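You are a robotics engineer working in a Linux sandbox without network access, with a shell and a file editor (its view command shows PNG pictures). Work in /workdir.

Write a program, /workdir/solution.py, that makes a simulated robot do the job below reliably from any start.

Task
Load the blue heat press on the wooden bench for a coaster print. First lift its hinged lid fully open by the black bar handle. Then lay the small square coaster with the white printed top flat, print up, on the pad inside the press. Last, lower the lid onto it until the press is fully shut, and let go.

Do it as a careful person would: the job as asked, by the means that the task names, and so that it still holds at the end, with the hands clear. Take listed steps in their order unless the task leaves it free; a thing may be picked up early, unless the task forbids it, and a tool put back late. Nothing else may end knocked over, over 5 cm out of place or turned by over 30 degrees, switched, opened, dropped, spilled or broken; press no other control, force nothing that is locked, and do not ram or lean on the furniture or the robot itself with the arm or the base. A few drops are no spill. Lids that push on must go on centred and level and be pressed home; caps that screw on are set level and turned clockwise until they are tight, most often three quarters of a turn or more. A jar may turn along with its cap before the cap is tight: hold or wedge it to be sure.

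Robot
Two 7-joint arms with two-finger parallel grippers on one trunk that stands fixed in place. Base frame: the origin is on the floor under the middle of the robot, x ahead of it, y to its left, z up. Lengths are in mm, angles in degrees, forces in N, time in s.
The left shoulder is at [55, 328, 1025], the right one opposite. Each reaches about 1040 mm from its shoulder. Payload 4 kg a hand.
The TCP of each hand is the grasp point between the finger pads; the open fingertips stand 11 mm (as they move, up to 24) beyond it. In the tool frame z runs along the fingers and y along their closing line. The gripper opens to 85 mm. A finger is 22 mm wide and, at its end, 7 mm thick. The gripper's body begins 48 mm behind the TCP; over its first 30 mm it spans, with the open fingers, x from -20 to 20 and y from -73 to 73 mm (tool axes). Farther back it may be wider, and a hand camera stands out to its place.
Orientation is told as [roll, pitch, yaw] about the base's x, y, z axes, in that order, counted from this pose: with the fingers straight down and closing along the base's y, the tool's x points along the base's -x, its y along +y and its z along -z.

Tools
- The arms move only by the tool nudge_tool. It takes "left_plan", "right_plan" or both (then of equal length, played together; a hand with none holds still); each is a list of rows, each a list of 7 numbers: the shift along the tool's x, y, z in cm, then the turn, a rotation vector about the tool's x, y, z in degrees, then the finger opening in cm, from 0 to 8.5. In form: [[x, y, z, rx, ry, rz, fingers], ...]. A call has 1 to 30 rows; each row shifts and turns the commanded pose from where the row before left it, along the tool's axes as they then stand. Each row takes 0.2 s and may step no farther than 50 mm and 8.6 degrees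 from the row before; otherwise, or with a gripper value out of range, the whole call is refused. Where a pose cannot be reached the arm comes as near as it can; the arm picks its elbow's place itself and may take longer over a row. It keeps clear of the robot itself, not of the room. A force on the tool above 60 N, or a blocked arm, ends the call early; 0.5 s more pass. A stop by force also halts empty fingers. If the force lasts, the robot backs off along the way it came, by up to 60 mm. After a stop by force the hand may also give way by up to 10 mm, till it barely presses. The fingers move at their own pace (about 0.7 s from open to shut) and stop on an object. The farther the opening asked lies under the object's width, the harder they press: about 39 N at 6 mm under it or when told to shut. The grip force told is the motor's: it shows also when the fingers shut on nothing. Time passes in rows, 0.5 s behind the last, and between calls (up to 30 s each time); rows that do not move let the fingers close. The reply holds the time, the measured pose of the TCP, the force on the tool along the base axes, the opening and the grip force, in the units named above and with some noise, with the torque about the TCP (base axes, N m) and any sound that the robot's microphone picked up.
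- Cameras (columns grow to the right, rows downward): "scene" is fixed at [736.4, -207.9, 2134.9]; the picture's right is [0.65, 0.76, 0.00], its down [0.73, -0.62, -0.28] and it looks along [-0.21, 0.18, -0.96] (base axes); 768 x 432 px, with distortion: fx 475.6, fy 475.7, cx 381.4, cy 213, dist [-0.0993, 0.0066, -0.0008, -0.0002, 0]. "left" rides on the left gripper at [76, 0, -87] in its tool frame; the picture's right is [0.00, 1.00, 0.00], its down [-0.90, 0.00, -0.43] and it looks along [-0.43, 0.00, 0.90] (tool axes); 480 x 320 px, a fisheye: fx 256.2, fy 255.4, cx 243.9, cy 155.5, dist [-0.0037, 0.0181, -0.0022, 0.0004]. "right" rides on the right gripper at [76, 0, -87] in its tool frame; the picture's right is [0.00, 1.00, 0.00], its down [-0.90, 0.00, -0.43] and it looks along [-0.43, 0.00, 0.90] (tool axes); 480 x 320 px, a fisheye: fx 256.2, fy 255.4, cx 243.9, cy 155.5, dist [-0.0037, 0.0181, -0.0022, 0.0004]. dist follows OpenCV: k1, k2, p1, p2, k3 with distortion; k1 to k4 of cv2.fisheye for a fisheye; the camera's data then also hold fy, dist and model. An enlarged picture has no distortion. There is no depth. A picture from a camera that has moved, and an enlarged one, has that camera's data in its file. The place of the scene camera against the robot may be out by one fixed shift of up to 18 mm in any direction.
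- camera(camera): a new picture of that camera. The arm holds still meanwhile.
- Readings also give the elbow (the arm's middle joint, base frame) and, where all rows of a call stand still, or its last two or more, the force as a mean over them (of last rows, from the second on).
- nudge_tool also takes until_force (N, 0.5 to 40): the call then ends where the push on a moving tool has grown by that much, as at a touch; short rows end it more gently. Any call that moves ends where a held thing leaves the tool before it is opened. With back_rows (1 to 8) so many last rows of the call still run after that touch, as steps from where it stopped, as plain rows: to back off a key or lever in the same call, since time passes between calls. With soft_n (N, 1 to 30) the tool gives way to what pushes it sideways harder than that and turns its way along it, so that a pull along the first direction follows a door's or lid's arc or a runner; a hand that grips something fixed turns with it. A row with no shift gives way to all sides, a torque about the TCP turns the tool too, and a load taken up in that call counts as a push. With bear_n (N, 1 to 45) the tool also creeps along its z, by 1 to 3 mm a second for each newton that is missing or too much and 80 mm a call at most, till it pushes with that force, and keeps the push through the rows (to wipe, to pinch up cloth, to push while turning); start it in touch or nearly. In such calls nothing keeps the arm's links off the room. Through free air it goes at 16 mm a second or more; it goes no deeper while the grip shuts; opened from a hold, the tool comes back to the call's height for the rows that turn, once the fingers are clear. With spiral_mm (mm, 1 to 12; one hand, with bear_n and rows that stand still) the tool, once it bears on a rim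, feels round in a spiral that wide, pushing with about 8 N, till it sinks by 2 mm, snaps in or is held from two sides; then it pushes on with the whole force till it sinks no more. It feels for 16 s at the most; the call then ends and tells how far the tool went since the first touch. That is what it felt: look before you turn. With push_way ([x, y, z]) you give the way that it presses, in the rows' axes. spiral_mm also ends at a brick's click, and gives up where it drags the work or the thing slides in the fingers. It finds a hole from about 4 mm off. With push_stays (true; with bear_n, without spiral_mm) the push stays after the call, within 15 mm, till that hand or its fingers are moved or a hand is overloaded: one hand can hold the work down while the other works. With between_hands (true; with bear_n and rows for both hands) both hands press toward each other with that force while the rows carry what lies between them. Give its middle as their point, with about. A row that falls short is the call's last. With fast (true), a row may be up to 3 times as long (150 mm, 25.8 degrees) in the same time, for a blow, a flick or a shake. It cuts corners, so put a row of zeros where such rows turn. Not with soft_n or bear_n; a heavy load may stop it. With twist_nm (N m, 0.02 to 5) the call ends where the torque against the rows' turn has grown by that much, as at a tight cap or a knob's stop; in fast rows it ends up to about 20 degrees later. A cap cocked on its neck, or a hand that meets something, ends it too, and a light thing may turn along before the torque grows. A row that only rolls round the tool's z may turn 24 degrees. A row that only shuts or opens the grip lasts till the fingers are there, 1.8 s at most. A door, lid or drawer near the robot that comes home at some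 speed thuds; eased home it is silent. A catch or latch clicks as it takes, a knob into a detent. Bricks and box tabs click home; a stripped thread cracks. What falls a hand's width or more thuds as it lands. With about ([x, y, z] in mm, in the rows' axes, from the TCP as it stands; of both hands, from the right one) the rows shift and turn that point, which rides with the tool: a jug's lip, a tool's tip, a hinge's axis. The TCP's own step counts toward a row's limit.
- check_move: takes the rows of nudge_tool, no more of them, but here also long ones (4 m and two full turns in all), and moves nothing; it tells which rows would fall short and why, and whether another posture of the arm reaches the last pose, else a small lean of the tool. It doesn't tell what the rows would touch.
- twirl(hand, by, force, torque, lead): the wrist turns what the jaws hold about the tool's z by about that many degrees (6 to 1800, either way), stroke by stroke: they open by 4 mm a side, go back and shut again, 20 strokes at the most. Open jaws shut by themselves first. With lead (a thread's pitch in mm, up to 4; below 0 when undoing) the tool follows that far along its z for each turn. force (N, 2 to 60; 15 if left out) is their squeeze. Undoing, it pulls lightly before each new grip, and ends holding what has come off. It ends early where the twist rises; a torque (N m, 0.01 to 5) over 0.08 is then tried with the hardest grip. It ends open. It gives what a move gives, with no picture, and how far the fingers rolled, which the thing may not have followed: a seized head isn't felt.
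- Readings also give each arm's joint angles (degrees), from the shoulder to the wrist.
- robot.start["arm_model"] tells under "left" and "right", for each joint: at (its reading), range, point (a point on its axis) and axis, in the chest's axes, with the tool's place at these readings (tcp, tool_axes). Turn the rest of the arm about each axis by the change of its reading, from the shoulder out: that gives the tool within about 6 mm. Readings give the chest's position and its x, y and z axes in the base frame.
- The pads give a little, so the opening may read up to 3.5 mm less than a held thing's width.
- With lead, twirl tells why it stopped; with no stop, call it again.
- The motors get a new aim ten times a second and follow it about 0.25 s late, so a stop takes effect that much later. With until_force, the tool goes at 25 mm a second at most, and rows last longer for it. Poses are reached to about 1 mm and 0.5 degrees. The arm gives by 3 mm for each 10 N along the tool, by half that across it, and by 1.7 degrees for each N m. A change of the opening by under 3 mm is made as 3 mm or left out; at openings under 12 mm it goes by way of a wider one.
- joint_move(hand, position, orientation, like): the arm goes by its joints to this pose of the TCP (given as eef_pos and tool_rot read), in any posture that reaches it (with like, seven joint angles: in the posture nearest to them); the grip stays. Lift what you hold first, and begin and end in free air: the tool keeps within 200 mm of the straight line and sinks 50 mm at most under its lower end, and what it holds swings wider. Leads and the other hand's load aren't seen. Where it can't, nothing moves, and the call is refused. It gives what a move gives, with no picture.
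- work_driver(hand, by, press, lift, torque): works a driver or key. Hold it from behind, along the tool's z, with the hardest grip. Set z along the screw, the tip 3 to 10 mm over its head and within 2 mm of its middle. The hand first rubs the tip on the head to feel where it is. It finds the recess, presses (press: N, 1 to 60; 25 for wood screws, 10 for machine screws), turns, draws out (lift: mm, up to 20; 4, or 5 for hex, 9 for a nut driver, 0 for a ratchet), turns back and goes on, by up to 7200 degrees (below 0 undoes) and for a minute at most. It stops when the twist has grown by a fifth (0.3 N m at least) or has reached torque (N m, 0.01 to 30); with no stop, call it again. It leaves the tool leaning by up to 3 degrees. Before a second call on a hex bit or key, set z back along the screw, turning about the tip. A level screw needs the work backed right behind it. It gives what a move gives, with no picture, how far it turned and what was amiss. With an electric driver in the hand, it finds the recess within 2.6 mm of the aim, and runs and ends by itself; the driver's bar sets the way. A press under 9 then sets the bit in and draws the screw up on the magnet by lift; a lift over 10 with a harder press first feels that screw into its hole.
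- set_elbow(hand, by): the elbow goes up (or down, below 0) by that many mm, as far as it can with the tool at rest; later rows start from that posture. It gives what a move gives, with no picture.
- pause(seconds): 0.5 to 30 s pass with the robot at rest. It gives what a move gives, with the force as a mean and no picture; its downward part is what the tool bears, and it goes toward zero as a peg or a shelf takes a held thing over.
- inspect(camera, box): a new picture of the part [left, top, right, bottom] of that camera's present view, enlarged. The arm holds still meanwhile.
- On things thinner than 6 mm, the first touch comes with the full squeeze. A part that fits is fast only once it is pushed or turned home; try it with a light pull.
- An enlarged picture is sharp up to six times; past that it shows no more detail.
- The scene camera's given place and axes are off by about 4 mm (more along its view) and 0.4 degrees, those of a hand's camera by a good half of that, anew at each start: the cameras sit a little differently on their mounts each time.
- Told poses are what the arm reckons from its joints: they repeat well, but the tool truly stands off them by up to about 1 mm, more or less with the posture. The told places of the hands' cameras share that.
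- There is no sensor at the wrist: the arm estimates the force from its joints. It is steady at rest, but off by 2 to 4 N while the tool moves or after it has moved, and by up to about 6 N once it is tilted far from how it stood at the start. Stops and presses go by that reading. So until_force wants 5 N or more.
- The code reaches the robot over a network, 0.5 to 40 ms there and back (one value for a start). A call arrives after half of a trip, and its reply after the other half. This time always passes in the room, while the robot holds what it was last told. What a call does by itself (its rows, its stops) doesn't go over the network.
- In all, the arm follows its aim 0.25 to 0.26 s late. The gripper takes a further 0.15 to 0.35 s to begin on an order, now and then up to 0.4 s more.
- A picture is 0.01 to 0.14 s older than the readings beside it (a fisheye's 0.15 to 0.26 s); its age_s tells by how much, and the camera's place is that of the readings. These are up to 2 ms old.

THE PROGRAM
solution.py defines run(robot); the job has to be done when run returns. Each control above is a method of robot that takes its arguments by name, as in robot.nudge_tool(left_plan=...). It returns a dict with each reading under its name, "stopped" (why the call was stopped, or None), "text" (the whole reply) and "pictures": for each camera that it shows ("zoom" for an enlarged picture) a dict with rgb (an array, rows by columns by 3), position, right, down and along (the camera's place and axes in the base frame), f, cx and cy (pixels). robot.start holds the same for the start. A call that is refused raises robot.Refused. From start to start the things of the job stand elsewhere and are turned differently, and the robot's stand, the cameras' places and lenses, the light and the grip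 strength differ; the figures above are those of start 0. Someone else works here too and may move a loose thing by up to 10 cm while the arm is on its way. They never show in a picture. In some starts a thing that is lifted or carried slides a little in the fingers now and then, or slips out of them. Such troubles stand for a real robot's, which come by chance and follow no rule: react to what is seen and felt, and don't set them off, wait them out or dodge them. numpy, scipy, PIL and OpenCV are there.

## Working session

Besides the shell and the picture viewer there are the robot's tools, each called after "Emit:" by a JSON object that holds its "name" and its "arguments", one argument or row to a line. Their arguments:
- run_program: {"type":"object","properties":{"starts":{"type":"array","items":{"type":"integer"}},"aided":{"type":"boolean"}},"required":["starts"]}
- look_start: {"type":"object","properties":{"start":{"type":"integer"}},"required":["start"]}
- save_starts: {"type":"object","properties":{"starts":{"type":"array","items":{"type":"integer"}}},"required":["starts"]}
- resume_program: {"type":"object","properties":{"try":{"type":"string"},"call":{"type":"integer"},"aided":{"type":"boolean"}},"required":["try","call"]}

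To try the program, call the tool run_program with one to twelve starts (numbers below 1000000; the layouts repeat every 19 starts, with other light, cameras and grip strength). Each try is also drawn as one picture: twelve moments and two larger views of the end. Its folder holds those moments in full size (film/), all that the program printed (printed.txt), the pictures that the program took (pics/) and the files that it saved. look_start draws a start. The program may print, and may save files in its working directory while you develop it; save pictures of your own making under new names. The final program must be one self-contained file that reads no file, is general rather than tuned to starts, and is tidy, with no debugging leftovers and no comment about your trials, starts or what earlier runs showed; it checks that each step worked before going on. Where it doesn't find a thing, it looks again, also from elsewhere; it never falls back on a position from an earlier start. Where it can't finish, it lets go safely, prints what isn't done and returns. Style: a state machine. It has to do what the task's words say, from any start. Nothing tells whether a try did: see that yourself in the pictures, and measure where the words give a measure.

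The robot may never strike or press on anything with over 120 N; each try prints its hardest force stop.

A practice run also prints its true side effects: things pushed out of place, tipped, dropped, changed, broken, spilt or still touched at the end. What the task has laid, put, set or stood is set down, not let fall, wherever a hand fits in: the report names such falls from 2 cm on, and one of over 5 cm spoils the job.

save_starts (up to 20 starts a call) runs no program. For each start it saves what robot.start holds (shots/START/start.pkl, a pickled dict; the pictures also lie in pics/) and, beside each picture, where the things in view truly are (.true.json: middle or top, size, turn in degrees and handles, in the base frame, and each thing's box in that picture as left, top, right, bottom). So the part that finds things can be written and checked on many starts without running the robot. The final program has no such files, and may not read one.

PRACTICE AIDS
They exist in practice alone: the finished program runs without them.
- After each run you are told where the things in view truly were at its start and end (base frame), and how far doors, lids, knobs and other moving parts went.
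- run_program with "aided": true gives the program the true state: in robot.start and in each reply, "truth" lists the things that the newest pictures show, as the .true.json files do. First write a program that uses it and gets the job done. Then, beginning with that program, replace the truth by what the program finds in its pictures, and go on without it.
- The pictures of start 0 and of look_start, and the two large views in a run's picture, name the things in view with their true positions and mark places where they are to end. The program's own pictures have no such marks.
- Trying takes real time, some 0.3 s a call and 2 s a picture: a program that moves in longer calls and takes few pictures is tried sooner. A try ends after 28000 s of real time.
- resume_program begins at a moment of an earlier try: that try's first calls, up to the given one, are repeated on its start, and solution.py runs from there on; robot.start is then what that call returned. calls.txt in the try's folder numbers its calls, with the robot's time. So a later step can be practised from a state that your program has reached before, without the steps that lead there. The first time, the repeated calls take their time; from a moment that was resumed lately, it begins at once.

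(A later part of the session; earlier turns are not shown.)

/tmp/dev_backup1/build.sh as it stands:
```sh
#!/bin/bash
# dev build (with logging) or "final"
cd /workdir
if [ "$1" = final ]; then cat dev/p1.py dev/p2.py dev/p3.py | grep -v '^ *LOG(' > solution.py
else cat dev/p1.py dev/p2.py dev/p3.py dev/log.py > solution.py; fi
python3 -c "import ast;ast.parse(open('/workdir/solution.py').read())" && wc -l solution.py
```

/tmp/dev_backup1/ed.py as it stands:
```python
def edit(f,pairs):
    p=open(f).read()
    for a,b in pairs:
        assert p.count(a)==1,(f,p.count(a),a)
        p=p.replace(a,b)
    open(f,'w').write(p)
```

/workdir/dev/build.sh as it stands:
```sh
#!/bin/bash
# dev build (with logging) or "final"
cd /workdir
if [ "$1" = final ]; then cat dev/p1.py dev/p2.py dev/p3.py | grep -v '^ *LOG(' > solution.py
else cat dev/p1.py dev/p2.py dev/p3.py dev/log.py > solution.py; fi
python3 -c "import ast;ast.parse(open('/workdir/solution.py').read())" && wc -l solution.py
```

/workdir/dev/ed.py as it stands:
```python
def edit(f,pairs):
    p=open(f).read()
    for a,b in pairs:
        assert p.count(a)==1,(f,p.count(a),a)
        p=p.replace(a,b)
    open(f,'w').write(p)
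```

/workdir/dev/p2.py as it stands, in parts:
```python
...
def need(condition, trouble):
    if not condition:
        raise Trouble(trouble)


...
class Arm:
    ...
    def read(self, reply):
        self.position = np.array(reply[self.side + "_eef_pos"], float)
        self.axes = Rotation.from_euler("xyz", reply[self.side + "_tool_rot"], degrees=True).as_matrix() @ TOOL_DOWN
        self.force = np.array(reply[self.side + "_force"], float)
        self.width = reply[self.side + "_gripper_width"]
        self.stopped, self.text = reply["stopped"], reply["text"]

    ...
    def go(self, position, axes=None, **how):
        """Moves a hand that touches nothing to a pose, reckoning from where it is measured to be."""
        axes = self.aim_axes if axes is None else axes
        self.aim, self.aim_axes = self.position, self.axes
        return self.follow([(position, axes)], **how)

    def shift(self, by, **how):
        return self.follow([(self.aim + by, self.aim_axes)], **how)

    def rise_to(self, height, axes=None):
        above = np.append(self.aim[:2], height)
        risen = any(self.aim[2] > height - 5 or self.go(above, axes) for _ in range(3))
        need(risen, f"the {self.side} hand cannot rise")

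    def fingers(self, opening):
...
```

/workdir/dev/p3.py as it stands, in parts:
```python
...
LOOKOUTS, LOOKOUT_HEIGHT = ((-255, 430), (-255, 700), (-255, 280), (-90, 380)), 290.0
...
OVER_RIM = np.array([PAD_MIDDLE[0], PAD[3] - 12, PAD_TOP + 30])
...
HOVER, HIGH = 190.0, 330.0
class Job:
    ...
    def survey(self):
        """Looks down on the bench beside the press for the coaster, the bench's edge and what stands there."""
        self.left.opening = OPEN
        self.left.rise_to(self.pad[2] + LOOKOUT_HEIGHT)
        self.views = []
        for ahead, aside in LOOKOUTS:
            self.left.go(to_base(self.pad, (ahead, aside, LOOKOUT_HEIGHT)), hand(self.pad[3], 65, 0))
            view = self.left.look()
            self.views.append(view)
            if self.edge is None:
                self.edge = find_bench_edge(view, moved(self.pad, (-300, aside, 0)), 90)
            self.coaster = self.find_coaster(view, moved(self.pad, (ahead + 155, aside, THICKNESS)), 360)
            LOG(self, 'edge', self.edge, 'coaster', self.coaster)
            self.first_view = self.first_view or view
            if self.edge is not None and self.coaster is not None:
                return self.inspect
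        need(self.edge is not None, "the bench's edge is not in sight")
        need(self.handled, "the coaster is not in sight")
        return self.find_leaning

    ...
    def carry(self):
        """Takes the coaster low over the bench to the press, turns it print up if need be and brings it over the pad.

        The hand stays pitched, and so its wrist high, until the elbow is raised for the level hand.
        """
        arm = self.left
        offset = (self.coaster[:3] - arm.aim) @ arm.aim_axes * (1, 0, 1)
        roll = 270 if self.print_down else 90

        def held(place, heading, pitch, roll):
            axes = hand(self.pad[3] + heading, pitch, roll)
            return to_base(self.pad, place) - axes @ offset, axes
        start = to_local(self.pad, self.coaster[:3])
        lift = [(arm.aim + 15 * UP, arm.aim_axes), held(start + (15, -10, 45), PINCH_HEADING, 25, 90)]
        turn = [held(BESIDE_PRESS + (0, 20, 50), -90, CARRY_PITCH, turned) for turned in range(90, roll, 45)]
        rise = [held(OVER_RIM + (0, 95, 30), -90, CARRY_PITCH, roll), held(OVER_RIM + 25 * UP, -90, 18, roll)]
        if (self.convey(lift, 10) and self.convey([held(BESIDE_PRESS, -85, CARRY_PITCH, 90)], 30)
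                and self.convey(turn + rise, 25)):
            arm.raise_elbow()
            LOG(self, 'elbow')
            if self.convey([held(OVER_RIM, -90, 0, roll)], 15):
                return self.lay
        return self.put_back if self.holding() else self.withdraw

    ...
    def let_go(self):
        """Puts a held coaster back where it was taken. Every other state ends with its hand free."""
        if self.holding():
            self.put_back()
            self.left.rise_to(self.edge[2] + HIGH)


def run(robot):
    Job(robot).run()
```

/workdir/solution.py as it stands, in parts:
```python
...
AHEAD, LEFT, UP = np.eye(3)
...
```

```bash
cd /workdir; dev/build.sh; cat /tmp/resume_tail.py >> solution.py; python3 -c "import ast;ast.parse(open('solution.py').read())"; wc -c solution.py
```

```text
1072 solution.py
1235842 solution.py
```

Emit:
{"name": "resume_program", "arguments": {
  "try": "018_start2",
  "call": 62
}}

```text
start 2: the program ran to its end; ended at 222 s after 41 calls; force stops 0; side effects: coaster tipped; picture: runs/032_start2/film.png
truly, at the start (base frame, mm): heat press lid middle [662.0, -250.0, 1024.0], turned to -0.0 degrees (shut 0.0, open 60.0); wood coaster middle [637.0, 282.0, 902.0], turned 22.0 degrees; steel tumbler middle [510.0, 400.0, 965.0], turned 0.0 degrees; heat press power switch middle [453.0, -130.0, 948.0], turned to -20.0 degrees (shut -20.0, open 20.0); heat press middle [700.0, -250.0, 975.0], turned -90.0 degrees; tumbler press power switch middle [713.0, 445.0, 959.0], turned to -20.0 degrees (shut -20.0, open 20.0); steel tumbler middle [510.0, 700.0, 965.0], turned 0.0 degrees
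truly, at the end (base frame, mm): heat press lid middle [744.0, -250.0, 1218.0], turned to 60.0 degrees (shut 0.0, open 60.0); wood coaster middle [538.0, 9.0, 902.0], turned 0.0 degrees; heat press pad top [650.0, -250.0, 992.0], turned -90.0 degrees; heat press power switch middle [453.0, -130.0, 948.0], turned to -20.0 degrees (shut -20.0, open 20.0); heat press middle [700.0, -250.0, 975.0], turned -90.0 degrees; steel tumbler middle [510.0, 400.0, 965.0], turned 0.0 degrees
truly, parts that move: heat press lid turns from 0 (shut) to 60 (open) degrees: -0 at the start, -0 to 60 on the way, 60 at the end; heat press power switch turns from -20 (shut) to 20 (open) degrees: -20 at the start, -20 to -20 on the way, -20 at the end; tumbler press power switch turns from -20 (shut) to 20 (open) degrees: -20 at the start, -20 to -20 on the way, -20 at the end; tumbler press clamp turns from 0 (shut) to 100 (open) degrees: 100 at the start, 100 to 100 on the way, 100 at the end
Not done: lay the coaster on the pad, shut the lid (the left hand cannot rise).
check_pad survey inspect survey inspect slide flatten survey inspect slide flatten survey
```

```bash
cd /workdir; cut -c1-220 runs/032_start2/log.txt | tail -32
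```

```text
slide | t170 l p[503 -31 1096] F[0 -2 2] w0.0 q[36 36 -8 47 4 94 -41] 
yaw 105 [-5.0 34.0 36.0 22.0 109.8] | t170 l p[503 -31 1096] F[0 -2 2] w0.0 q[36 36 -8 47 4 94 -41] 
     ! t182 stopped in row 28 (left hand): the force on the tool changed by as much as was asked; the commanded pose now lies on the row's line, as far along as the tool got
touch 925.6 | t182 l p[514 -29 950] F[-1 0 7] w0.0 q[45 39 13 68 -9 71 -138] 
flatten | t182 l p[514 -29 950] F[-1 0 7] w0.0 q[45 39 13 68 -9 71 -138] 
SHORT [-1.2 0.6 -16.2] [-0.0 0.1 0.0] | t188 l p[553 29 931] F[-2 -4 7] w0.0 q[38 40 13 70 -10 68 -130] 
drawn [40.2 57.3 0.0] | t188 l p[553 29 931] F[-2 -4 7] w0.0 q[38 40 13 70 -10 68 -130] 
survey | t189 l p[553 29 942] F[-2 -3 1] w0.0 q[38 40 13 69 -9 70 -130] 
     ! t191 left hand out of reach, approached as far as the arm can: row 7 (row 7: joint 6 at its end (1 is at the shoulder); short by 13.0 mm and 0.0 degrees)
SHORT [-1.0 0.3 -12.5] [0.3 0.0 -0.0] | t191 l p[552 29 1178] F[-2 -2 2] w84.9 q[31 44 -1 15 1 118 -137] 
     ! t192 left hand out of reach, approached as far as the arm can: row 1 (row 1: joint 6 at its end (1 is at the shoulder); short by 10.0 mm and 0.0 degrees)
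SHORT [-1.0 0.1 -11.3] [0.2 0.3 0.0] | t192 l p[552 29 1179] F[-1 -2 0] w84.9 q[31 44 -1 16 1 117 -137] 
     ! t194 left hand out of reach, approached as far as the arm can: row 1 (row 1: joint 6 at its end (1 is at the shoulder); short by 10.0 mm and 7.0 degrees)
SHORT [107.9 -150.0 0.6] [-18.1 17.2 104.4] | t194 l p[551 31 1191] F[-2 0 0] w84.9 q[32 42 8 16 -6 117 -135] 
edge [407.3 180.7 900.0 -0.0] coaster [504.2 -31.7 905.0 -6.7] | t194 l p[551 31 1191] F[-2 0 0] w84.9 q[32 42 8 16 -6 117 -135] 
inspect | t194 l p[551 31 1191] F[-2 0 0] w84.9 q[32 42 8 16 -6 117 -135] 
coaster [507.3 -23.1 905.0 -4.5] | t198 l p[504 -32 1096] F[1 -3 3] w0.0 q[35 36 -10 47 6 94 -42] 
slide | t198 l p[504 -32 1096] F[1 -3 3] w0.0 q[35 36 -10 47 6 94 -42] 
yaw 105 [-11.0 43.0 28.0 20.0 107.0] | t198 l p[504 -32 1096] F[1 -3 3] w0.0 q[35 36 -10 47 6 94 -42] 
     ! t211 stopped in row 29 (left hand): the force on the tool changed by as much as was asked; the commanded pose now lies on the row's line, as far along as the tool got
touch 923.4 | t211 l p[521 -22 948] F[-2 0 7] w0.0 q[43 39 11 68 -8 70 -137] 
flatten | t211 l p[521 -22 948] F[-2 0 7] w0.0 q[43 39 11 68 -8 70 -137] 
SHORT [-1.2 -1.9 -15.9] [-0.0 0.3 -0.1] | t217 l p[569 26 929] F[-1 -6 9] w0.0 q[36 42 11 67 -9 69 -129] 
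drawn [49.5 49.5 0.0] | t217 l p[569 26 929] F[-1 -6 9] w0.0 q[36 42 11 67 -9 69 -129] 
SHORT [0.7 2.9 -6.2] [0.0 -0.3 0.2] | t218 l p[570 29 935] F[0 -3 2] w0.0 q[36 42 12 66 -9 70 -130] 
survey | t218 l p[570 29 935] F[0 -3 2] w0.0 q[36 42 12 66 -9 70 -130] 
     ! t220 left hand out of reach, approached as far as the arm can: row 7 (row 7: joint 6 at its end (1 is at the shoulder); short by 26.0 mm and 0.0 degrees)
SHORT [-1.0 0.5 -24.8] [0.3 0.2 0.1] | t220 l p[568 26 1165] F[0 -2 0] w85.1 q[30 46 0 13 0 117 -136] 
     ! t221 left hand out of reach, approached as far as the arm can: row 1 (row 1: joint 6 at its end (1 is at the shoulder); short by 23.0 mm and 0.0 degrees)
SHORT [-1.3 1.0 -22.7] [0.0 0.0 0.0] | t221 l p[568 27 1167] F[0 -2 -1] w85.1 q[30 47 0 12 0 118 -136] 
     ! t222 left hand out of reach, approached as far as the arm can: row 1 (row 1: joint 6 at its end (1 is at the shoulder); short by 21.0 mm and 0.0 degrees)
SHORT [-2.0 1.6 -21.2] [0.3 0.4 0.0] | t222 l p[567 27 1169] F[-1 0 0] w85.1 q[30 45 0 15 0 117 -136] 
```

```bash
cd /workdir; python3 - <<'E'
import sys; sys.path.insert(0,'dev')
from ed import edit
edit('dev/p2.py',[
('''        above = np.append(self.aim[:2], height)
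        risen = any(self.aim[2] > height - 5 or self.go(above, axes) for _ in range(3))
        need(risen, f"the {self.side} hand cannot rise")
''','''        """Goes straight up and, where the reach ends, on toward home."""
        above, home = np.append(self.aim[:2], height), np.append(self.home[:2], height)
        goals = [above + share * (home - above) for share in (0, 0, 0.3, 0.6)]
        need(any(self.aim[2] > height - 5 or self.go(goal, axes) for goal in goals),
             f"the {self.side} hand cannot rise")
'''),
])
edit('dev/p3.py',[
('''        self.left.rise_to(self.pad[2] + LOOKOUT_HEIGHT)
''','''        self.left.rise_to(self.pad[2] + HOVER)
'''),
])
E
dev/build.sh; cat /tmp/resume_tail.py >> solution.py
```

```text
1074 solution.py
```

Emit:
{"name": "resume_program", "arguments": {
  "try": "018_start2",
  "call": 62
}}

```text
start 2: the program ran to its end; ended at 368 s after 110 calls; force stops 0; side effects: none; picture: runs/033_start2/film.png
truly, at the start (base frame, mm): heat press lid middle [662.0, -250.0, 1024.0], turned to -0.0 degrees (shut 0.0, open 60.0); wood coaster middle [637.0, 282.0, 902.0], turned 22.0 degrees; steel tumbler middle [510.0, 400.0, 965.0], turned 0.0 degrees; heat press power switch middle [453.0, -130.0, 948.0], turned to -20.0 degrees (shut -20.0, open 20.0); heat press middle [700.0, -250.0, 975.0], turned -90.0 degrees; tumbler press power switch middle [713.0, 445.0, 959.0], turned to -20.0 degrees (shut -20.0, open 20.0); steel tumbler middle [510.0, 700.0, 965.0], turned 0.0 degrees
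truly, at the end (base frame, mm): heat press lid middle [662.0, -250.0, 1025.0], turned to 0.1 degrees (shut 0.0, open 60.0); wood coaster middle [651.0, -249.0, 994.0], turned -151.0 degrees; heat press pad top [650.0, -250.0, 992.0], turned -90.0 degrees; heat press power switch middle [453.0, -130.0, 948.0], turned to -20.0 degrees (shut -20.0, open 20.0); steel tumbler middle [510.0, 400.0, 965.0], turned 0.0 degrees; heat press middle [700.0, -250.0, 975.0], turned -90.0 degrees
truly, parts that move: heat press lid turns from 0 (shut) to 60 (open) degrees: -0 at the start, -0 to 60 on the way, 0.1 at the end; heat press power switch turns from -20 (shut) to 20 (open) degrees: -20 at the start, -20 to -20 on the way, -20 at the end; tumbler press power switch turns from -20 (shut) to 20 (open) degrees: -20 at the start, -20 to -20 on the way, -20 at the end; tumbler press clamp turns from 0 (shut) to 100 (open) degrees: 100 at the start, 100 to 100 on the way, 100 at the end; resin cabinet top drawer slides from 0 (shut) to 380 (open) mm: 0 at the start, 0 to 0 on the way, 0 at the end
Done: the coaster lies on the pad and the press is shut.
check_pad survey inspect slide flatten survey inspect slide flatten survey inspect slide flatten survey inspect slide inspect pinch carry lay withdraw check_pad centre check_pad shut_lid
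```

```bash
cd /workdir; python3 - <<'E'
import sys; sys.path.insert(0,'dev')
from ed import edit
edit('dev/p3.py',[
('''            self.left.rise_to(self.edge[2] + HIGH)


def run''','''            self.left.shift(HOVER * UP)


def run'''),
("held(OVER_RIM + 25 * UP, -90, 18, roll)","held(OVER_RIM + 18 * UP, -90, 18, roll)"),
])
E
dev/build.sh final; awk 'length>120{print FILENAME":"FNR": "length}' solution.py; grep -n 'LOG\|print(' solution.py | grep -v 'find_print\|shows_print'
python3 - <<'E'
import ast,re,collections
src=open('/workdir/solution.py').read()
t=ast.parse(src)
names=set()
for n in ast.walk(t):
    if isinstance(n,(ast.FunctionDef,ast.ClassDef)): names.add(n.name)
    if isinstance(n,ast.Name) and isinstance(n.ctx,ast.Store): names.add(n.id)
    if isinstance(n,ast.Attribute) and isinstance(n.ctx,ast.Store): names.add(n.attr)
for n in sorted(names):
    if len(re.findall(r'\b%s\b'%n,src))<2: print('once',n)
# locals stored but never loaded
for f in ast.walk(t):
    if isinstance(f,ast.FunctionDef):
        st={n.id for n in ast.walk(f) if isinstance(n,ast.Name) and isinstance(n.ctx,ast.Store)}
        ld={n.id for n in ast.walk(f) if isinstance(n,ast.Name) and isinstance(n.ctx,ast.Load)}
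        ar={a.arg for a in f.args.args}
        if (st|ar)-ld-{'_','self'}: print(f.name,(st|ar)-ld)
E
dev/build.sh
```

```text
1011 solution.py
601:            print(f"Not done: {', '.join(self.undone)} ({trouble}).")
603:            print("Done: the coaster lies on the pad and the press is shut.")
1074 solution.py
```

Emit:
{"name": "run_program", "arguments": {
  "starts": [1021]
}}

```text
start 1021: the program ran to its end; ended at 187 s after 101 calls; force stops 0; side effects: none; picture: runs/034_start1021/film.png
truly, at the start (base frame, mm): heat press lid middle [662.0, -150.0, 1024.0], turned to -0.0 degrees (shut 0.0, open 60.0); wood coaster middle [620.0, 376.0, 902.0], turned -44.0 degrees; steel tumbler middle [510.0, 500.0, 965.0], turned 0.0 degrees; heat press power switch middle [453.0, -30.0, 948.0], turned to -20.0 degrees (shut -20.0, open 20.0); heat press middle [700.0, -150.0, 975.0], turned -90.0 degrees; tumbler press power switch middle [713.0, 545.0, 959.0], turned to -20.0 degrees (shut -20.0, open 20.0)
truly, at the end (base frame, mm): heat press lid middle [662.0, -150.0, 1025.0], turned to 0.1 degrees (shut 0.0, open 60.0); wood coaster middle [650.0, -145.0, 994.0], turned -49.0 degrees; heat press pad top [650.0, -150.0, 992.0], turned -90.0 degrees; heat press power switch middle [453.0, -30.0, 948.0], turned to -20.0 degrees (shut -20.0, open 20.0); steel tumbler middle [510.0, 500.0, 965.0], turned 0.0 degrees; heat press middle [700.0, -150.0, 975.0], turned -90.0 degrees
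truly, parts that move: heat press lid turns from 0 (shut) to 60 (open) degrees: -0 at the start, -0 to 60 on the way, 0.1 at the end; heat press power switch turns from -20 (shut) to 20 (open) degrees: -20 at the start, -20 to -20 on the way, -20 at the end; tumbler press power switch turns from -20 (shut) to 20 (open) degrees: -20 at the start, -20 to -20 on the way, -20 at the end; tumbler press clamp turns from 0 (shut) to 100 (open) degrees: 100 at the start, 100 to 100 on the way, 100 at the end; blank cabinet left door turns from 0 (shut) to 100 (open) degrees: 0 at the start, 0 to 0 on the way, 0 at the end
Done: the coaster lies on the pad and the press is shut.
get_ready locate_press measure_hinge open_lid check_pad survey inspect slide inspect slide inspect pinch carry lay withdraw check_pad centre check_pad shut_lid
```

Emit:
{"name": "run_program", "arguments": {
  "starts": [2003,2004,2005,2006,2007,2008,2009,2010,2011,2012,2013,2014]
}}

```text
start 2003: the program ran to its end; ended at 170 s after 88 calls; force stops 0; side effects: none; picture: runs/035_start2003/film.png
truly, at the start (base frame, mm): heat press lid middle [662.0, -200.0, 1024.0], turned to -0.0 degrees (shut 0.0, open 60.0); wood coaster middle [574.0, 291.0, 902.0], turned -20.0 degrees; steel tumbler middle [510.0, 450.0, 965.0], turned 0.0 degrees; heat press power switch middle [453.0, -80.0, 948.0], turned to -20.0 degrees (shut -20.0, open 20.0); heat press middle [700.0, -200.0, 975.0], turned -90.0 degrees; tumbler press power switch middle [713.0, 495.0, 959.0], turned to -20.0 degrees (shut -20.0, open 20.0)
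truly, at the end (base frame, mm): heat press lid middle [662.0, -200.0, 1025.0], turned to 0.1 degrees (shut 0.0, open 60.0); wood coaster middle [646.0, -202.0, 994.0], turned -40.0 degrees; heat press pad top [650.0, -200.0, 992.0], turned -90.0 degrees; heat press power switch middle [453.0, -80.0, 948.0], turned to -20.0 degrees (shut -20.0, open 20.0); steel tumbler middle [510.0, 450.0, 965.0], turned 0.0 degrees; heat press middle [700.0, -200.0, 975.0], turned -90.0 degrees
truly, parts that move: heat press lid turns from 0 (shut) to 60 (open) degrees: -0 at the start, -0 to 60 on the way, 0.1 at the end; heat press power switch turns from -20 (shut) to 20 (open) degrees: -20 at the start, -20 to -20 on the way, -20 at the end; tumbler press power switch turns from -20 (shut) to 20 (open) degrees: -20 at the start, -20 to -20 on the way, -20 at the end; tumbler press clamp turns from 0 (shut) to 100 (open) degrees: 100 at the start, 100 to 100 on the way, 100 at the end; resin cabinet top drawer slides from 0 (shut) to 380 (open) mm: 0 at the start, 0 to 0 on the way, 0 at the end
Done: the coaster lies on the pad and the press is shut.
get_ready locate_press measure_hinge open_lid check_pad survey inspect slide inspect pinch carry lay withdraw check_pad centre check_pad shut_lid

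start 2004: the program ran to its end; ended at 232 s after 121 calls; force stops 0; side effects: none; picture: runs/035_start2004/film.png
truly, at the start (base frame, mm): heat press lid middle [662.0, -200.0, 1024.0], turned to -0.0 degrees (shut 0.0, open 60.0); wood coaster middle [465.0, 94.0, 902.0], turned 15.0 degrees; steel tumbler middle [510.0, 450.0, 965.0], turned 0.0 degrees; heat press power switch middle [453.0, -80.0, 948.0], turned to -20.0 degrees (shut -20.0, open 20.0); heat press middle [700.0, -200.0, 975.0], turned -90.0 degrees; tumbler press power switch middle [713.0, 495.0, 959.0], turned to -20.0 degrees (shut -20.0, open 20.0)
truly, at the end (base frame, mm): heat press lid middle [662.0, -200.0, 1025.0], turned to 0.1 degrees (shut 0.0, open 60.0); wood coaster middle [653.0, -197.0, 994.0], turned -22.0 degrees; heat press pad top [650.0, -200.0, 992.0], turned -90.0 degrees; heat press power switch middle [453.0, -80.0, 948.0], turned to -20.0 degrees (shut -20.0, open 20.0); steel tumbler middle [510.0, 450.0, 965.0], turned 0.0 degrees; heat press middle [700.0, -200.0, 975.0], turned -90.0 degrees
truly, parts that move: heat press lid turns from 0 (shut) to 60 (open) degrees: -0 at the start, -0 to 60 on the way, 0.1 at the end; heat press power switch turns from -20 (shut) to 20 (open) degrees: -20 at the start, -20 to -20 on the way, -20 at the end; tumbler press power switch turns from -20 (shut) to 20 (open) degrees: -20 at the start, -20 to -20 on the way, -20 at the end; resin cabinet top drawer slides from 0 (shut) to 380 (open) mm: 0 at the start, 0 to 0 on the way, 0 at the end
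Done: the coaster lies on the pad and the press is shut.
get_ready locate_press measure_hinge open_lid check_pad survey inspect slide inspect pinch carry withdraw check_pad survey inspect slide inspect pinch carry lay withdraw check_pad centre check_pad shut_lid

start 2005: the program ran to its end; ended at 233 s after 120 calls; force stops 0; side effects: none; picture: runs/035_start2005/film.png
truly, at the start (base frame, mm): heat press lid middle [712.0, -200.0, 1024.0], turned to -0.0 degrees (shut 0.0, open 60.0); wood coaster middle [684.0, 334.0, 902.0], turned 154.0 degrees; steel tumbler middle [560.0, 450.0, 965.0], turned 0.0 degrees; heat press power switch middle [503.0, -80.0, 948.0], turned to -20.0 degrees (shut -20.0, open 20.0); heat press middle [750.0, -200.0, 975.0], turned -90.0 degrees
truly, at the end (base frame, mm): heat press lid middle [712.0, -200.0, 1025.0], turned to 0.1 degrees (shut 0.0, open 60.0); wood coaster middle [702.0, -196.0, 994.0], turned 87.0 degrees; heat press pad top [700.0, -200.0, 992.0], turned -90.0 degrees; heat press power switch middle [503.0, -80.0, 948.0], turned to -20.0 degrees (shut -20.0, open 20.0); steel tumbler middle [560.0, 450.0, 965.0], turned 0.0 degrees; heat press middle [750.0, -200.0, 975.0], turned -90.0 degrees
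truly, parts that move: heat press lid turns from 0 (shut) to 60 (open) degrees: -0 at the start, -0 to 60 on the way, 0.1 at the end; heat press power switch turns from -20 (shut) to 20 (open) degrees: -20 at the start, -20 to -20 on the way, -20 at the end; tumbler press power switch turns from -20 (shut) to 20 (open) degrees: -20 at the start, -20 to -20 on the way, -20 at the end; tumbler press clamp turns from 0 (shut) to 100 (open) degrees: 100 at the start, 100 to 100 on the way, 100 at the end; resin cabinet top drawer slides from 0 (shut) to 380 (open) mm: 0 at the start, 0 to 0 on the way, 0 at the end; blank cabinet left door turns from 0 (shut) to 100 (open) degrees: 0 at the start, 0 to 0 on the way, 0 at the end
Done: the coaster lies on the pad and the press is shut.
get_ready locate_press measure_hinge open_lid check_pad survey inspect slide inspect pinch carry withdraw check_pad survey inspect slide inspect pinch carry lay withdraw check_pad centre check_pad shut_lid

start 2006: the program ran to its end; ended at 224 s after 118 calls; force stops 0; side effects: none; picture: runs/035_start2006/film.png
truly, at the start (base frame, mm): heat press lid middle [712.0, -150.0, 1024.0], turned to -0.0 degrees (shut 0.0, open 60.0); wood coaster middle [574.0, 382.0, 902.0], turned 105.0 degrees; steel tumbler middle [560.0, 500.0, 965.0], turned 0.0 degrees; heat press power switch middle [503.0, -30.0, 948.0], turned to -20.0 degrees (shut -20.0, open 20.0)
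truly, at the end (base frame, mm): heat press lid middle [712.0, -150.0, 1025.0], turned to 0.1 degrees (shut 0.0, open 60.0); wood coaster middle [701.0, -148.0, 994.0], turned 81.0 degrees; heat press pad top [700.0, -150.0, 992.0], turned -90.0 degrees; heat press power switch middle [503.0, -30.0, 948.0], turned to -20.0 degrees (shut -20.0, open 20.0); steel tumbler middle [560.0, 500.0, 965.0], turned 0.0 degrees; heat press middle [750.0, -150.0, 975.0], turned -90.0 degrees
truly, parts that move: heat press lid turns from 0 (shut) to 60 (open) degrees: -0 at the start, -0 to 60 on the way, 0.1 at the end; heat press power switch turns from -20 (shut) to 20 (open) degrees: -20 at the start, -20 to -20 on the way, -20 at the end; tumbler press power switch turns from -20 (shut) to 20 (open) degrees: -20 at the start, -20 to -20 on the way, -20 at the end; tumbler press clamp turns from 0 (shut) to 100 (open) degrees: 100 at the start, 100 to 100 on the way, 100 at the end; resin cabinet top drawer slides from 0 (shut) to 380 (open) mm: 0 at the start, 0 to 0 on the way, 0 at the end
Done: the coaster lies on the pad and the press is shut.
get_ready locate_press measure_hinge open_lid check_pad survey inspect slide inspect pinch put_back withdraw check_pad survey inspect slide inspect pinch carry lay withdraw check_pad centre check_pad shut_lid

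start 2007: the program ran to its end; ended at 176 s after 88 calls; force stops 0; side effects: none; picture: runs/035_start2007/film.png
truly, at the start (base frame, mm): heat press lid middle [662.0, -200.0, 1024.0], turned to -0.0 degrees (shut 0.0, open 60.0); wood coaster middle [614.0, 243.0, 902.0], turned -109.0 degrees; steel tumbler middle [510.0, 450.0, 965.0], turned 0.0 degrees; heat press power switch middle [453.0, -80.0, 948.0], turned to -20.0 degrees (shut -20.0, open 20.0); heat press middle [700.0, -200.0, 975.0], turned -90.0 degrees; tumbler press power switch middle [713.0, 495.0, 959.0], turned to -20.0 degrees (shut -20.0, open 20.0)
truly, at the end (base frame, mm): heat press lid middle [662.0, -200.0, 1025.0], turned to 0.1 degrees (shut 0.0, open 60.0); wood coaster middle [650.0, -204.0, 994.0], turned -131.0 degrees; heat press pad top [650.0, -200.0, 992.0], turned -90.0 degrees; heat press power switch middle [453.0, -80.0, 948.0], turned to -20.0 degrees (shut -20.0, open 20.0); steel tumbler middle [510.0, 450.0, 965.0], turned 0.0 degrees; heat press middle [700.0, -200.0, 975.0], turned -90.0 degrees
truly, parts that move: heat press lid turns from 0 (shut) to 60 (open) degrees: -0 at the start, -0 to 60 on the way, 0.1 at the end; heat press power switch turns from -20 (shut) to 20 (open) degrees: -20 at the start, -20 to -20 on the way, -20 at the end; tumbler press power switch turns from -20 (shut) to 20 (open) degrees: -20 at the start, -20 to -20 on the way, -20 at the end; resin cabinet top drawer slides from 0 (shut) to 380 (open) mm: 0 at the start, 0 to 0 on the way, 0 at the end
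Done: the coaster lies on the pad and the press is shut.
get_ready locate_press measure_hinge open_lid check_pad survey inspect slide inspect pinch carry lay withdraw check_pad centre check_pad shut_lid

start 2008: the program ran to its end; ended at 180 s after 97 calls; force stops 0; side effects: none; picture: runs/035_start2008/film.png
truly, at the start (base frame, mm): heat press lid middle [612.0, -150.0, 1024.0], turned to -0.0 degrees (shut 0.0, open 60.0); wood coaster middle [422.0, 198.0, 902.0], turned -31.0 degrees; steel tumbler middle [460.0, 500.0, 965.0], turned 0.0 degrees; heat press power switch middle [403.0, -30.0, 948.0], turned to -20.0 degrees (shut -20.0, open 20.0); heat press middle [650.0, -150.0, 975.0], turned -90.0 degrees; tumbler press power switch middle [663.0, 545.0, 959.0], turned to -20.0 degrees (shut -20.0, open 20.0)
truly, at the end (base frame, mm): heat press lid middle [612.0, -150.0, 1025.0], turned to 0.1 degrees (shut 0.0, open 60.0); wood coaster middle [600.0, -152.0, 994.0], turned -57.0 degrees; heat press pad top [600.0, -150.0, 992.0], turned -90.0 degrees; heat press power switch middle [403.0, -30.0, 948.0], turned to -20.0 degrees (shut -20.0, open 20.0); steel tumbler middle [460.0, 500.0, 965.0], turned 0.0 degrees; heat press middle [650.0, -150.0, 975.0], turned -90.0 degrees
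truly, parts that move: heat press lid turns from 0 (shut) to 60 (open) degrees: -0 at the start, -0 to 60 on the way, 0.1 at the end; heat press power switch turns from -20 (shut) to 20 (open) degrees: -20 at the start, -20 to -20 on the way, -20 at the end; tumbler press power switch turns from -20 (shut) to 20 (open) degrees: -20 at the start, -20 to -20 on the way, -20 at the end; resin cabinet top drawer slides from 0 (shut) to 380 (open) mm: 0 at the start, 0 to 0 on the way, 0 at the end
Done: the coaster lies on the pad and the press is shut.
get_ready locate_press measure_hinge open_lid check_pad survey inspect slide inspect slide inspect pinch carry lay withdraw check_pad centre check_pad shut_lid

start 2009: the program ran to its end; ended at 177 s after 88 calls; force stops 0; side effects: none; picture: runs/035_start2009/film.png
truly, at the start (base frame, mm): heat press lid middle [662.0, -150.0, 1024.0], turned to -0.0 degrees (shut 0.0, open 60.0); wood coaster middle [620.0, 376.0, 902.0], turned -44.0 degrees; steel tumbler middle [510.0, 500.0, 965.0], turned 0.0 degrees; heat press power switch middle [453.0, -30.0, 948.0], turned to -20.0 degrees (shut -20.0, open 20.0); heat press middle [700.0, -150.0, 975.0], turned -90.0 degrees; tumbler press power switch middle [713.0, 545.0, 959.0], turned to -20.0 degrees (shut -20.0, open 20.0)
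truly, at the end (base frame, mm): heat press lid middle [662.0, -150.0, 1025.0], turned to 0.1 degrees (shut 0.0, open 60.0); wood coaster middle [648.0, -150.0, 994.0], turned -66.0 degrees; heat press pad top [650.0, -150.0, 992.0], turned -90.0 degrees; heat press power switch middle [453.0, -30.0, 948.0], turned to -20.0 degrees (shut -20.0, open 20.0); steel tumbler middle [510.0, 500.0, 965.0], turned 0.0 degrees; heat press middle [700.0, -150.0, 975.0], turned -90.0 degrees
truly, parts that move: heat press lid turns from 0 (shut) to 60 (open) degrees: -0 at the start, -0 to 60 on the way, 0.1 at the end; heat press power switch turns from -20 (shut) to 20 (open) degrees: -20 at the start, -20 to -20 on the way, -20 at the end; tumbler press power switch turns from -20 (shut) to 20 (open) degrees: -20 at the start, -20 to -20 on the way, -20 at the end; tumbler press clamp turns from 0 (shut) to 100 (open) degrees: 100 at the start, 100 to 100 on the way, 100 at the end; resin cabinet top drawer slides from 0 (shut) to 380 (open) mm: 0 at the start, 0 to 0 on the way, 0 at the end
Done: the coaster lies on the pad and the press is shut.
get_ready locate_press measure_hinge open_lid check_pad survey inspect slide inspect pinch carry lay withdraw check_pad centre check_pad shut_lid

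start 2010: the program ran to its end; ended at 165 s after 86 calls; force stops 0; side effects: none; picture: runs/035_start2010/film.png
truly, at the start (base frame, mm): heat press lid middle [712.0, -250.0, 1024.0], turned to -0.0 degrees (shut 0.0, open 60.0); wood coaster middle [506.0, 228.0, 902.0], turned 24.0 degrees; steel tumbler middle [560.0, 400.0, 965.0], turned 0.0 degrees; heat press power switch middle [503.0, -130.0, 948.0], turned to -20.0 degrees (shut -20.0, open 20.0); heat press middle [750.0, -250.0, 975.0], turned -90.0 degrees; tumbler press power switch middle [763.0, 445.0, 959.0], turned to -20.0 degrees (shut -20.0, open 20.0); steel tumbler middle [560.0, 700.0, 965.0], turned 0.0 degrees
truly, at the end (base frame, mm): heat press lid middle [712.0, -250.0, 1025.0], turned to 0.1 degrees (shut 0.0, open 60.0); wood coaster middle [699.0, -246.0, 994.0], turned -10.0 degrees; heat press pad top [700.0, -250.0, 992.0], turned -90.0 degrees; heat press power switch middle [503.0, -130.0, 948.0], turned to -20.0 degrees (shut -20.0, open 20.0); steel tumbler middle [560.0, 400.0, 965.0], turned 0.0 degrees; heat press middle [750.0, -250.0, 975.0], turned -90.0 degrees
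truly, parts that move: heat press lid turns from 0 (shut) to 60 (open) degrees: -0 at the start, -0 to 60 on the way, 0.1 at the end; heat press power switch turns from -20 (shut) to 20 (open) degrees: -20 at the start, -20 to -20 on the way, -20 at the end; tumbler press power switch turns from -20 (shut) to 20 (open) degrees: -20 at the start, -20 to -20 on the way, -20 at the end; resin cabinet top drawer slides from 0 (shut) to 380 (open) mm: 0 at the start, 0 to 0 on the way, 0 at the end
Done: the coaster lies on the pad and the press is shut.
get_ready locate_press measure_hinge open_lid check_pad survey inspect slide inspect pinch carry lay withdraw check_pad centre check_pad shut_lid

start 2011: the program ran to its end; ended at 184 s after 97 calls; force stops 0; side effects: none; picture: runs/035_start2011/film.png
truly, at the start (base frame, mm): heat press lid middle [712.0, -250.0, 1024.0], turned to -0.0 degrees (shut 0.0, open 60.0); wood coaster middle [611.0, 240.0, 902.0], turned 0.0 degrees; steel tumbler middle [560.0, 400.0, 965.0], turned 0.0 degrees; heat press power switch middle [503.0, -130.0, 948.0], turned to -20.0 degrees (shut -20.0, open 20.0); heat press middle [750.0, -250.0, 975.0], turned -90.0 degrees; tumbler press power switch middle [763.0, 445.0, 959.0], turned to -20.0 degrees (shut -20.0, open 20.0); steel tumbler middle [560.0, 700.0, 965.0], turned 0.0 degrees
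truly, at the end (base frame, mm): heat press lid middle [712.0, -250.0, 1025.0], turned to 0.1 degrees (shut 0.0, open 60.0); wood coaster middle [701.0, -249.0, 994.0], turned -46.0 degrees; heat press pad top [700.0, -250.0, 992.0], turned -90.0 degrees; heat press power switch middle [503.0, -130.0, 948.0], turned to -20.0 degrees (shut -20.0, open 20.0); steel tumbler middle [560.0, 400.0, 965.0], turned 0.0 degrees; heat press middle [750.0, -250.0, 975.0], turned -90.0 degrees
truly, parts that move: heat press lid turns from 0 (shut) to 60 (open) degrees: -0 at the start, -0 to 60 on the way, 0.1 at the end; heat press power switch turns from -20 (shut) to 20 (open) degrees: -20 at the start, -20 to -20 on the way, -20 at the end; tumbler press power switch turns from -20 (shut) to 20 (open) degrees: -20 at the start, -20 to -20 on the way, -20 at the end; tumbler press clamp turns from 0 (shut) to 100 (open) degrees: 100 at the start, 100 to 100 on the way, 100 at the end; resin cabinet top drawer slides from 0 (shut) to 380 (open) mm: 0 at the start, 0 to 0 on the way, 0 at the end
Done: the coaster lies on the pad and the press is shut.
get_ready locate_press measure_hinge open_lid check_pad survey inspect slide inspect slide inspect pinch carry lay withdraw check_pad centre check_pad shut_lid

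start 2012: the program ran to its end; ended at 176 s after 101 calls; force stops 0; side effects: none; picture: runs/035_start2012/film.png
truly, at the start (base frame, mm): heat press lid middle [612.0, -200.0, 1024.0], turned to -0.0 degrees (shut 0.0, open 60.0); wood coaster middle [397.0, 302.0, 902.0], turned 12.0 degrees; steel tumbler middle [460.0, 450.0, 965.0], turned 0.0 degrees; heat press power switch middle [403.0, -80.0, 948.0], turned to -20.0 degrees (shut -20.0, open 20.0); heat press middle [650.0, -200.0, 975.0], turned -90.0 degrees; tumbler press power switch middle [663.0, 495.0, 959.0], turned to -20.0 degrees (shut -20.0, open 20.0)
truly, at the end (base frame, mm): heat press lid middle [612.0, -200.0, 1025.0], turned to 0.1 degrees (shut 0.0, open 60.0); wood coaster middle [601.0, -198.0, 994.0], turned -34.0 degrees; heat press pad top [600.0, -200.0, 992.0], turned -90.0 degrees; steel tumbler middle [460.0, 450.0, 965.0], turned 0.0 degrees; heat press power switch middle [403.0, -80.0, 948.0], turned to -20.0 degrees (shut -20.0, open 20.0); heat press middle [650.0, -200.0, 975.0], turned -90.0 degrees
truly, parts that move: heat press lid turns from 0 (shut) to 60 (open) degrees: -0 at the start, -0 to 60 on the way, 0.1 at the end; heat press power switch turns from -20 (shut) to 20 (open) degrees: -20 at the start, -20 to -20 on the way, -20 at the end; tumbler press power switch turns from -20 (shut) to 20 (open) degrees: -20 at the start, -20 to -20 on the way, -20 at the end; tumbler press clamp turns from 0 (shut) to 100 (open) degrees: 100 at the start, 100 to 100 on the way, 100 at the end; resin cabinet top drawer slides from 0 (shut) to 380 (open) mm: 0 at the start, 0 to 0 on the way, 0 at the end
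Done: the coaster lies on the pad and the press is shut.
get_ready locate_press measure_hinge open_lid check_pad survey inspect slide inspect slide inspect pinch carry lay withdraw check_pad centre check_pad shut_lid

start 2013: the program ran to its end; ended at 228 s after 117 calls; force stops 0; side effects: none; picture: runs/035_start2013/film.png
truly, at the start (base frame, mm): heat press lid middle [712.0, -200.0, 1024.0], turned to -0.0 degrees (shut 0.0, open 60.0); wood coaster middle [502.0, 297.0, 902.0], turned 168.0 degrees; steel tumbler middle [560.0, 450.0, 965.0], turned 0.0 degrees; heat press power switch middle [503.0, -80.0, 948.0], turned to -20.0 degrees (shut -20.0, open 20.0); heat press middle [750.0, -200.0, 975.0], turned -90.0 degrees
truly, at the end (base frame, mm): heat press lid middle [712.0, -200.0, 1025.0], turned to 0.1 degrees (shut 0.0, open 60.0); wood coaster middle [700.0, -201.0, 994.0], turned 133.0 degrees; heat press pad top [700.0, -200.0, 992.0], turned -90.0 degrees; heat press power switch middle [503.0, -80.0, 948.0], turned to -20.0 degrees (shut -20.0, open 20.0); steel tumbler middle [560.0, 450.0, 965.0], turned 0.0 degrees; heat press middle [750.0, -200.0, 975.0], turned -90.0 degrees
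truly, parts that move: heat press lid turns from 0 (shut) to 60 (open) degrees: -0 at the start, -0 to 60 on the way, 0.1 at the end; heat press power switch turns from -20 (shut) to 20 (open) degrees: -20 at the start, -20 to -20 on the way, -20 at the end; tumbler press power switch turns from -20 (shut) to 20 (open) degrees: -20 at the start, -20 to -20 on the way, -20 at the end; resin cabinet top drawer slides from 0 (shut) to 380 (open) mm: 0 at the start, 0 to 0 on the way, 0 at the end; blank cabinet left door turns from 0 (shut) to 100 (open) degrees: 0 at the start, 0 to 0 on the way, 0 at the end
Done: the coaster lies on the pad and the press is shut.
get_ready locate_press measure_hinge open_lid check_pad survey inspect slide inspect pinch carry withdraw check_pad survey inspect slide inspect pinch carry lay withdraw check_pad centre check_pad shut_lid

start 2014: the program ran to its end; ended at 170 s after 84 calls; force stops 0; side effects: none; picture: runs/035_start2014/film.png
truly, at the start (base frame, mm): heat press lid middle [712.0, -200.0, 1024.0], turned to -0.0 degrees (shut 0.0, open 60.0); wood coaster middle [541.0, 315.0, 902.0], turned 160.0 degrees; steel tumbler middle [560.0, 450.0, 965.0], turned 0.0 degrees; heat press power switch middle [503.0, -80.0, 948.0], turned to -20.0 degrees (shut -20.0, open 20.0); heat press middle [750.0, -200.0, 975.0], turned -90.0 degrees
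truly, at the end (base frame, mm): heat press lid middle [712.0, -200.0, 1025.0], turned to 0.1 degrees (shut 0.0, open 60.0); wood coaster middle [700.0, -196.0, 994.0], turned 136.0 degrees; heat press pad top [700.0, -200.0, 992.0], turned -90.0 degrees; heat press power switch middle [503.0, -80.0, 948.0], turned to -20.0 degrees (shut -20.0, open 20.0); steel tumbler middle [560.0, 450.0, 965.0], turned 0.0 degrees; heat press middle [750.0, -200.0, 975.0], turned -90.0 degrees
truly, parts that move: heat press lid turns from 0 (shut) to 60 (open) degrees: -0 at the start, -0 to 60 on the way, 0.1 at the end; heat press power switch turns from -20 (shut) to 20 (open) degrees: -20 at the start, -20 to -20 on the way, -20 at the end; tumbler press power switch turns from -20 (shut) to 20 (open) degrees: -20 at the start, -20 to -20 on the way, -20 at the end; resin cabinet top drawer slides from 0 (shut) to 380 (open) mm: 0 at the start, 0 to 0 on the way, 0 at the end
Done: the coaster lies on the pad and the press is shut.
get_ready locate_press measure_hinge open_lid check_pad survey inspect slide inspect pinch carry lay withdraw check_pad centre check_pad shut_lid
```

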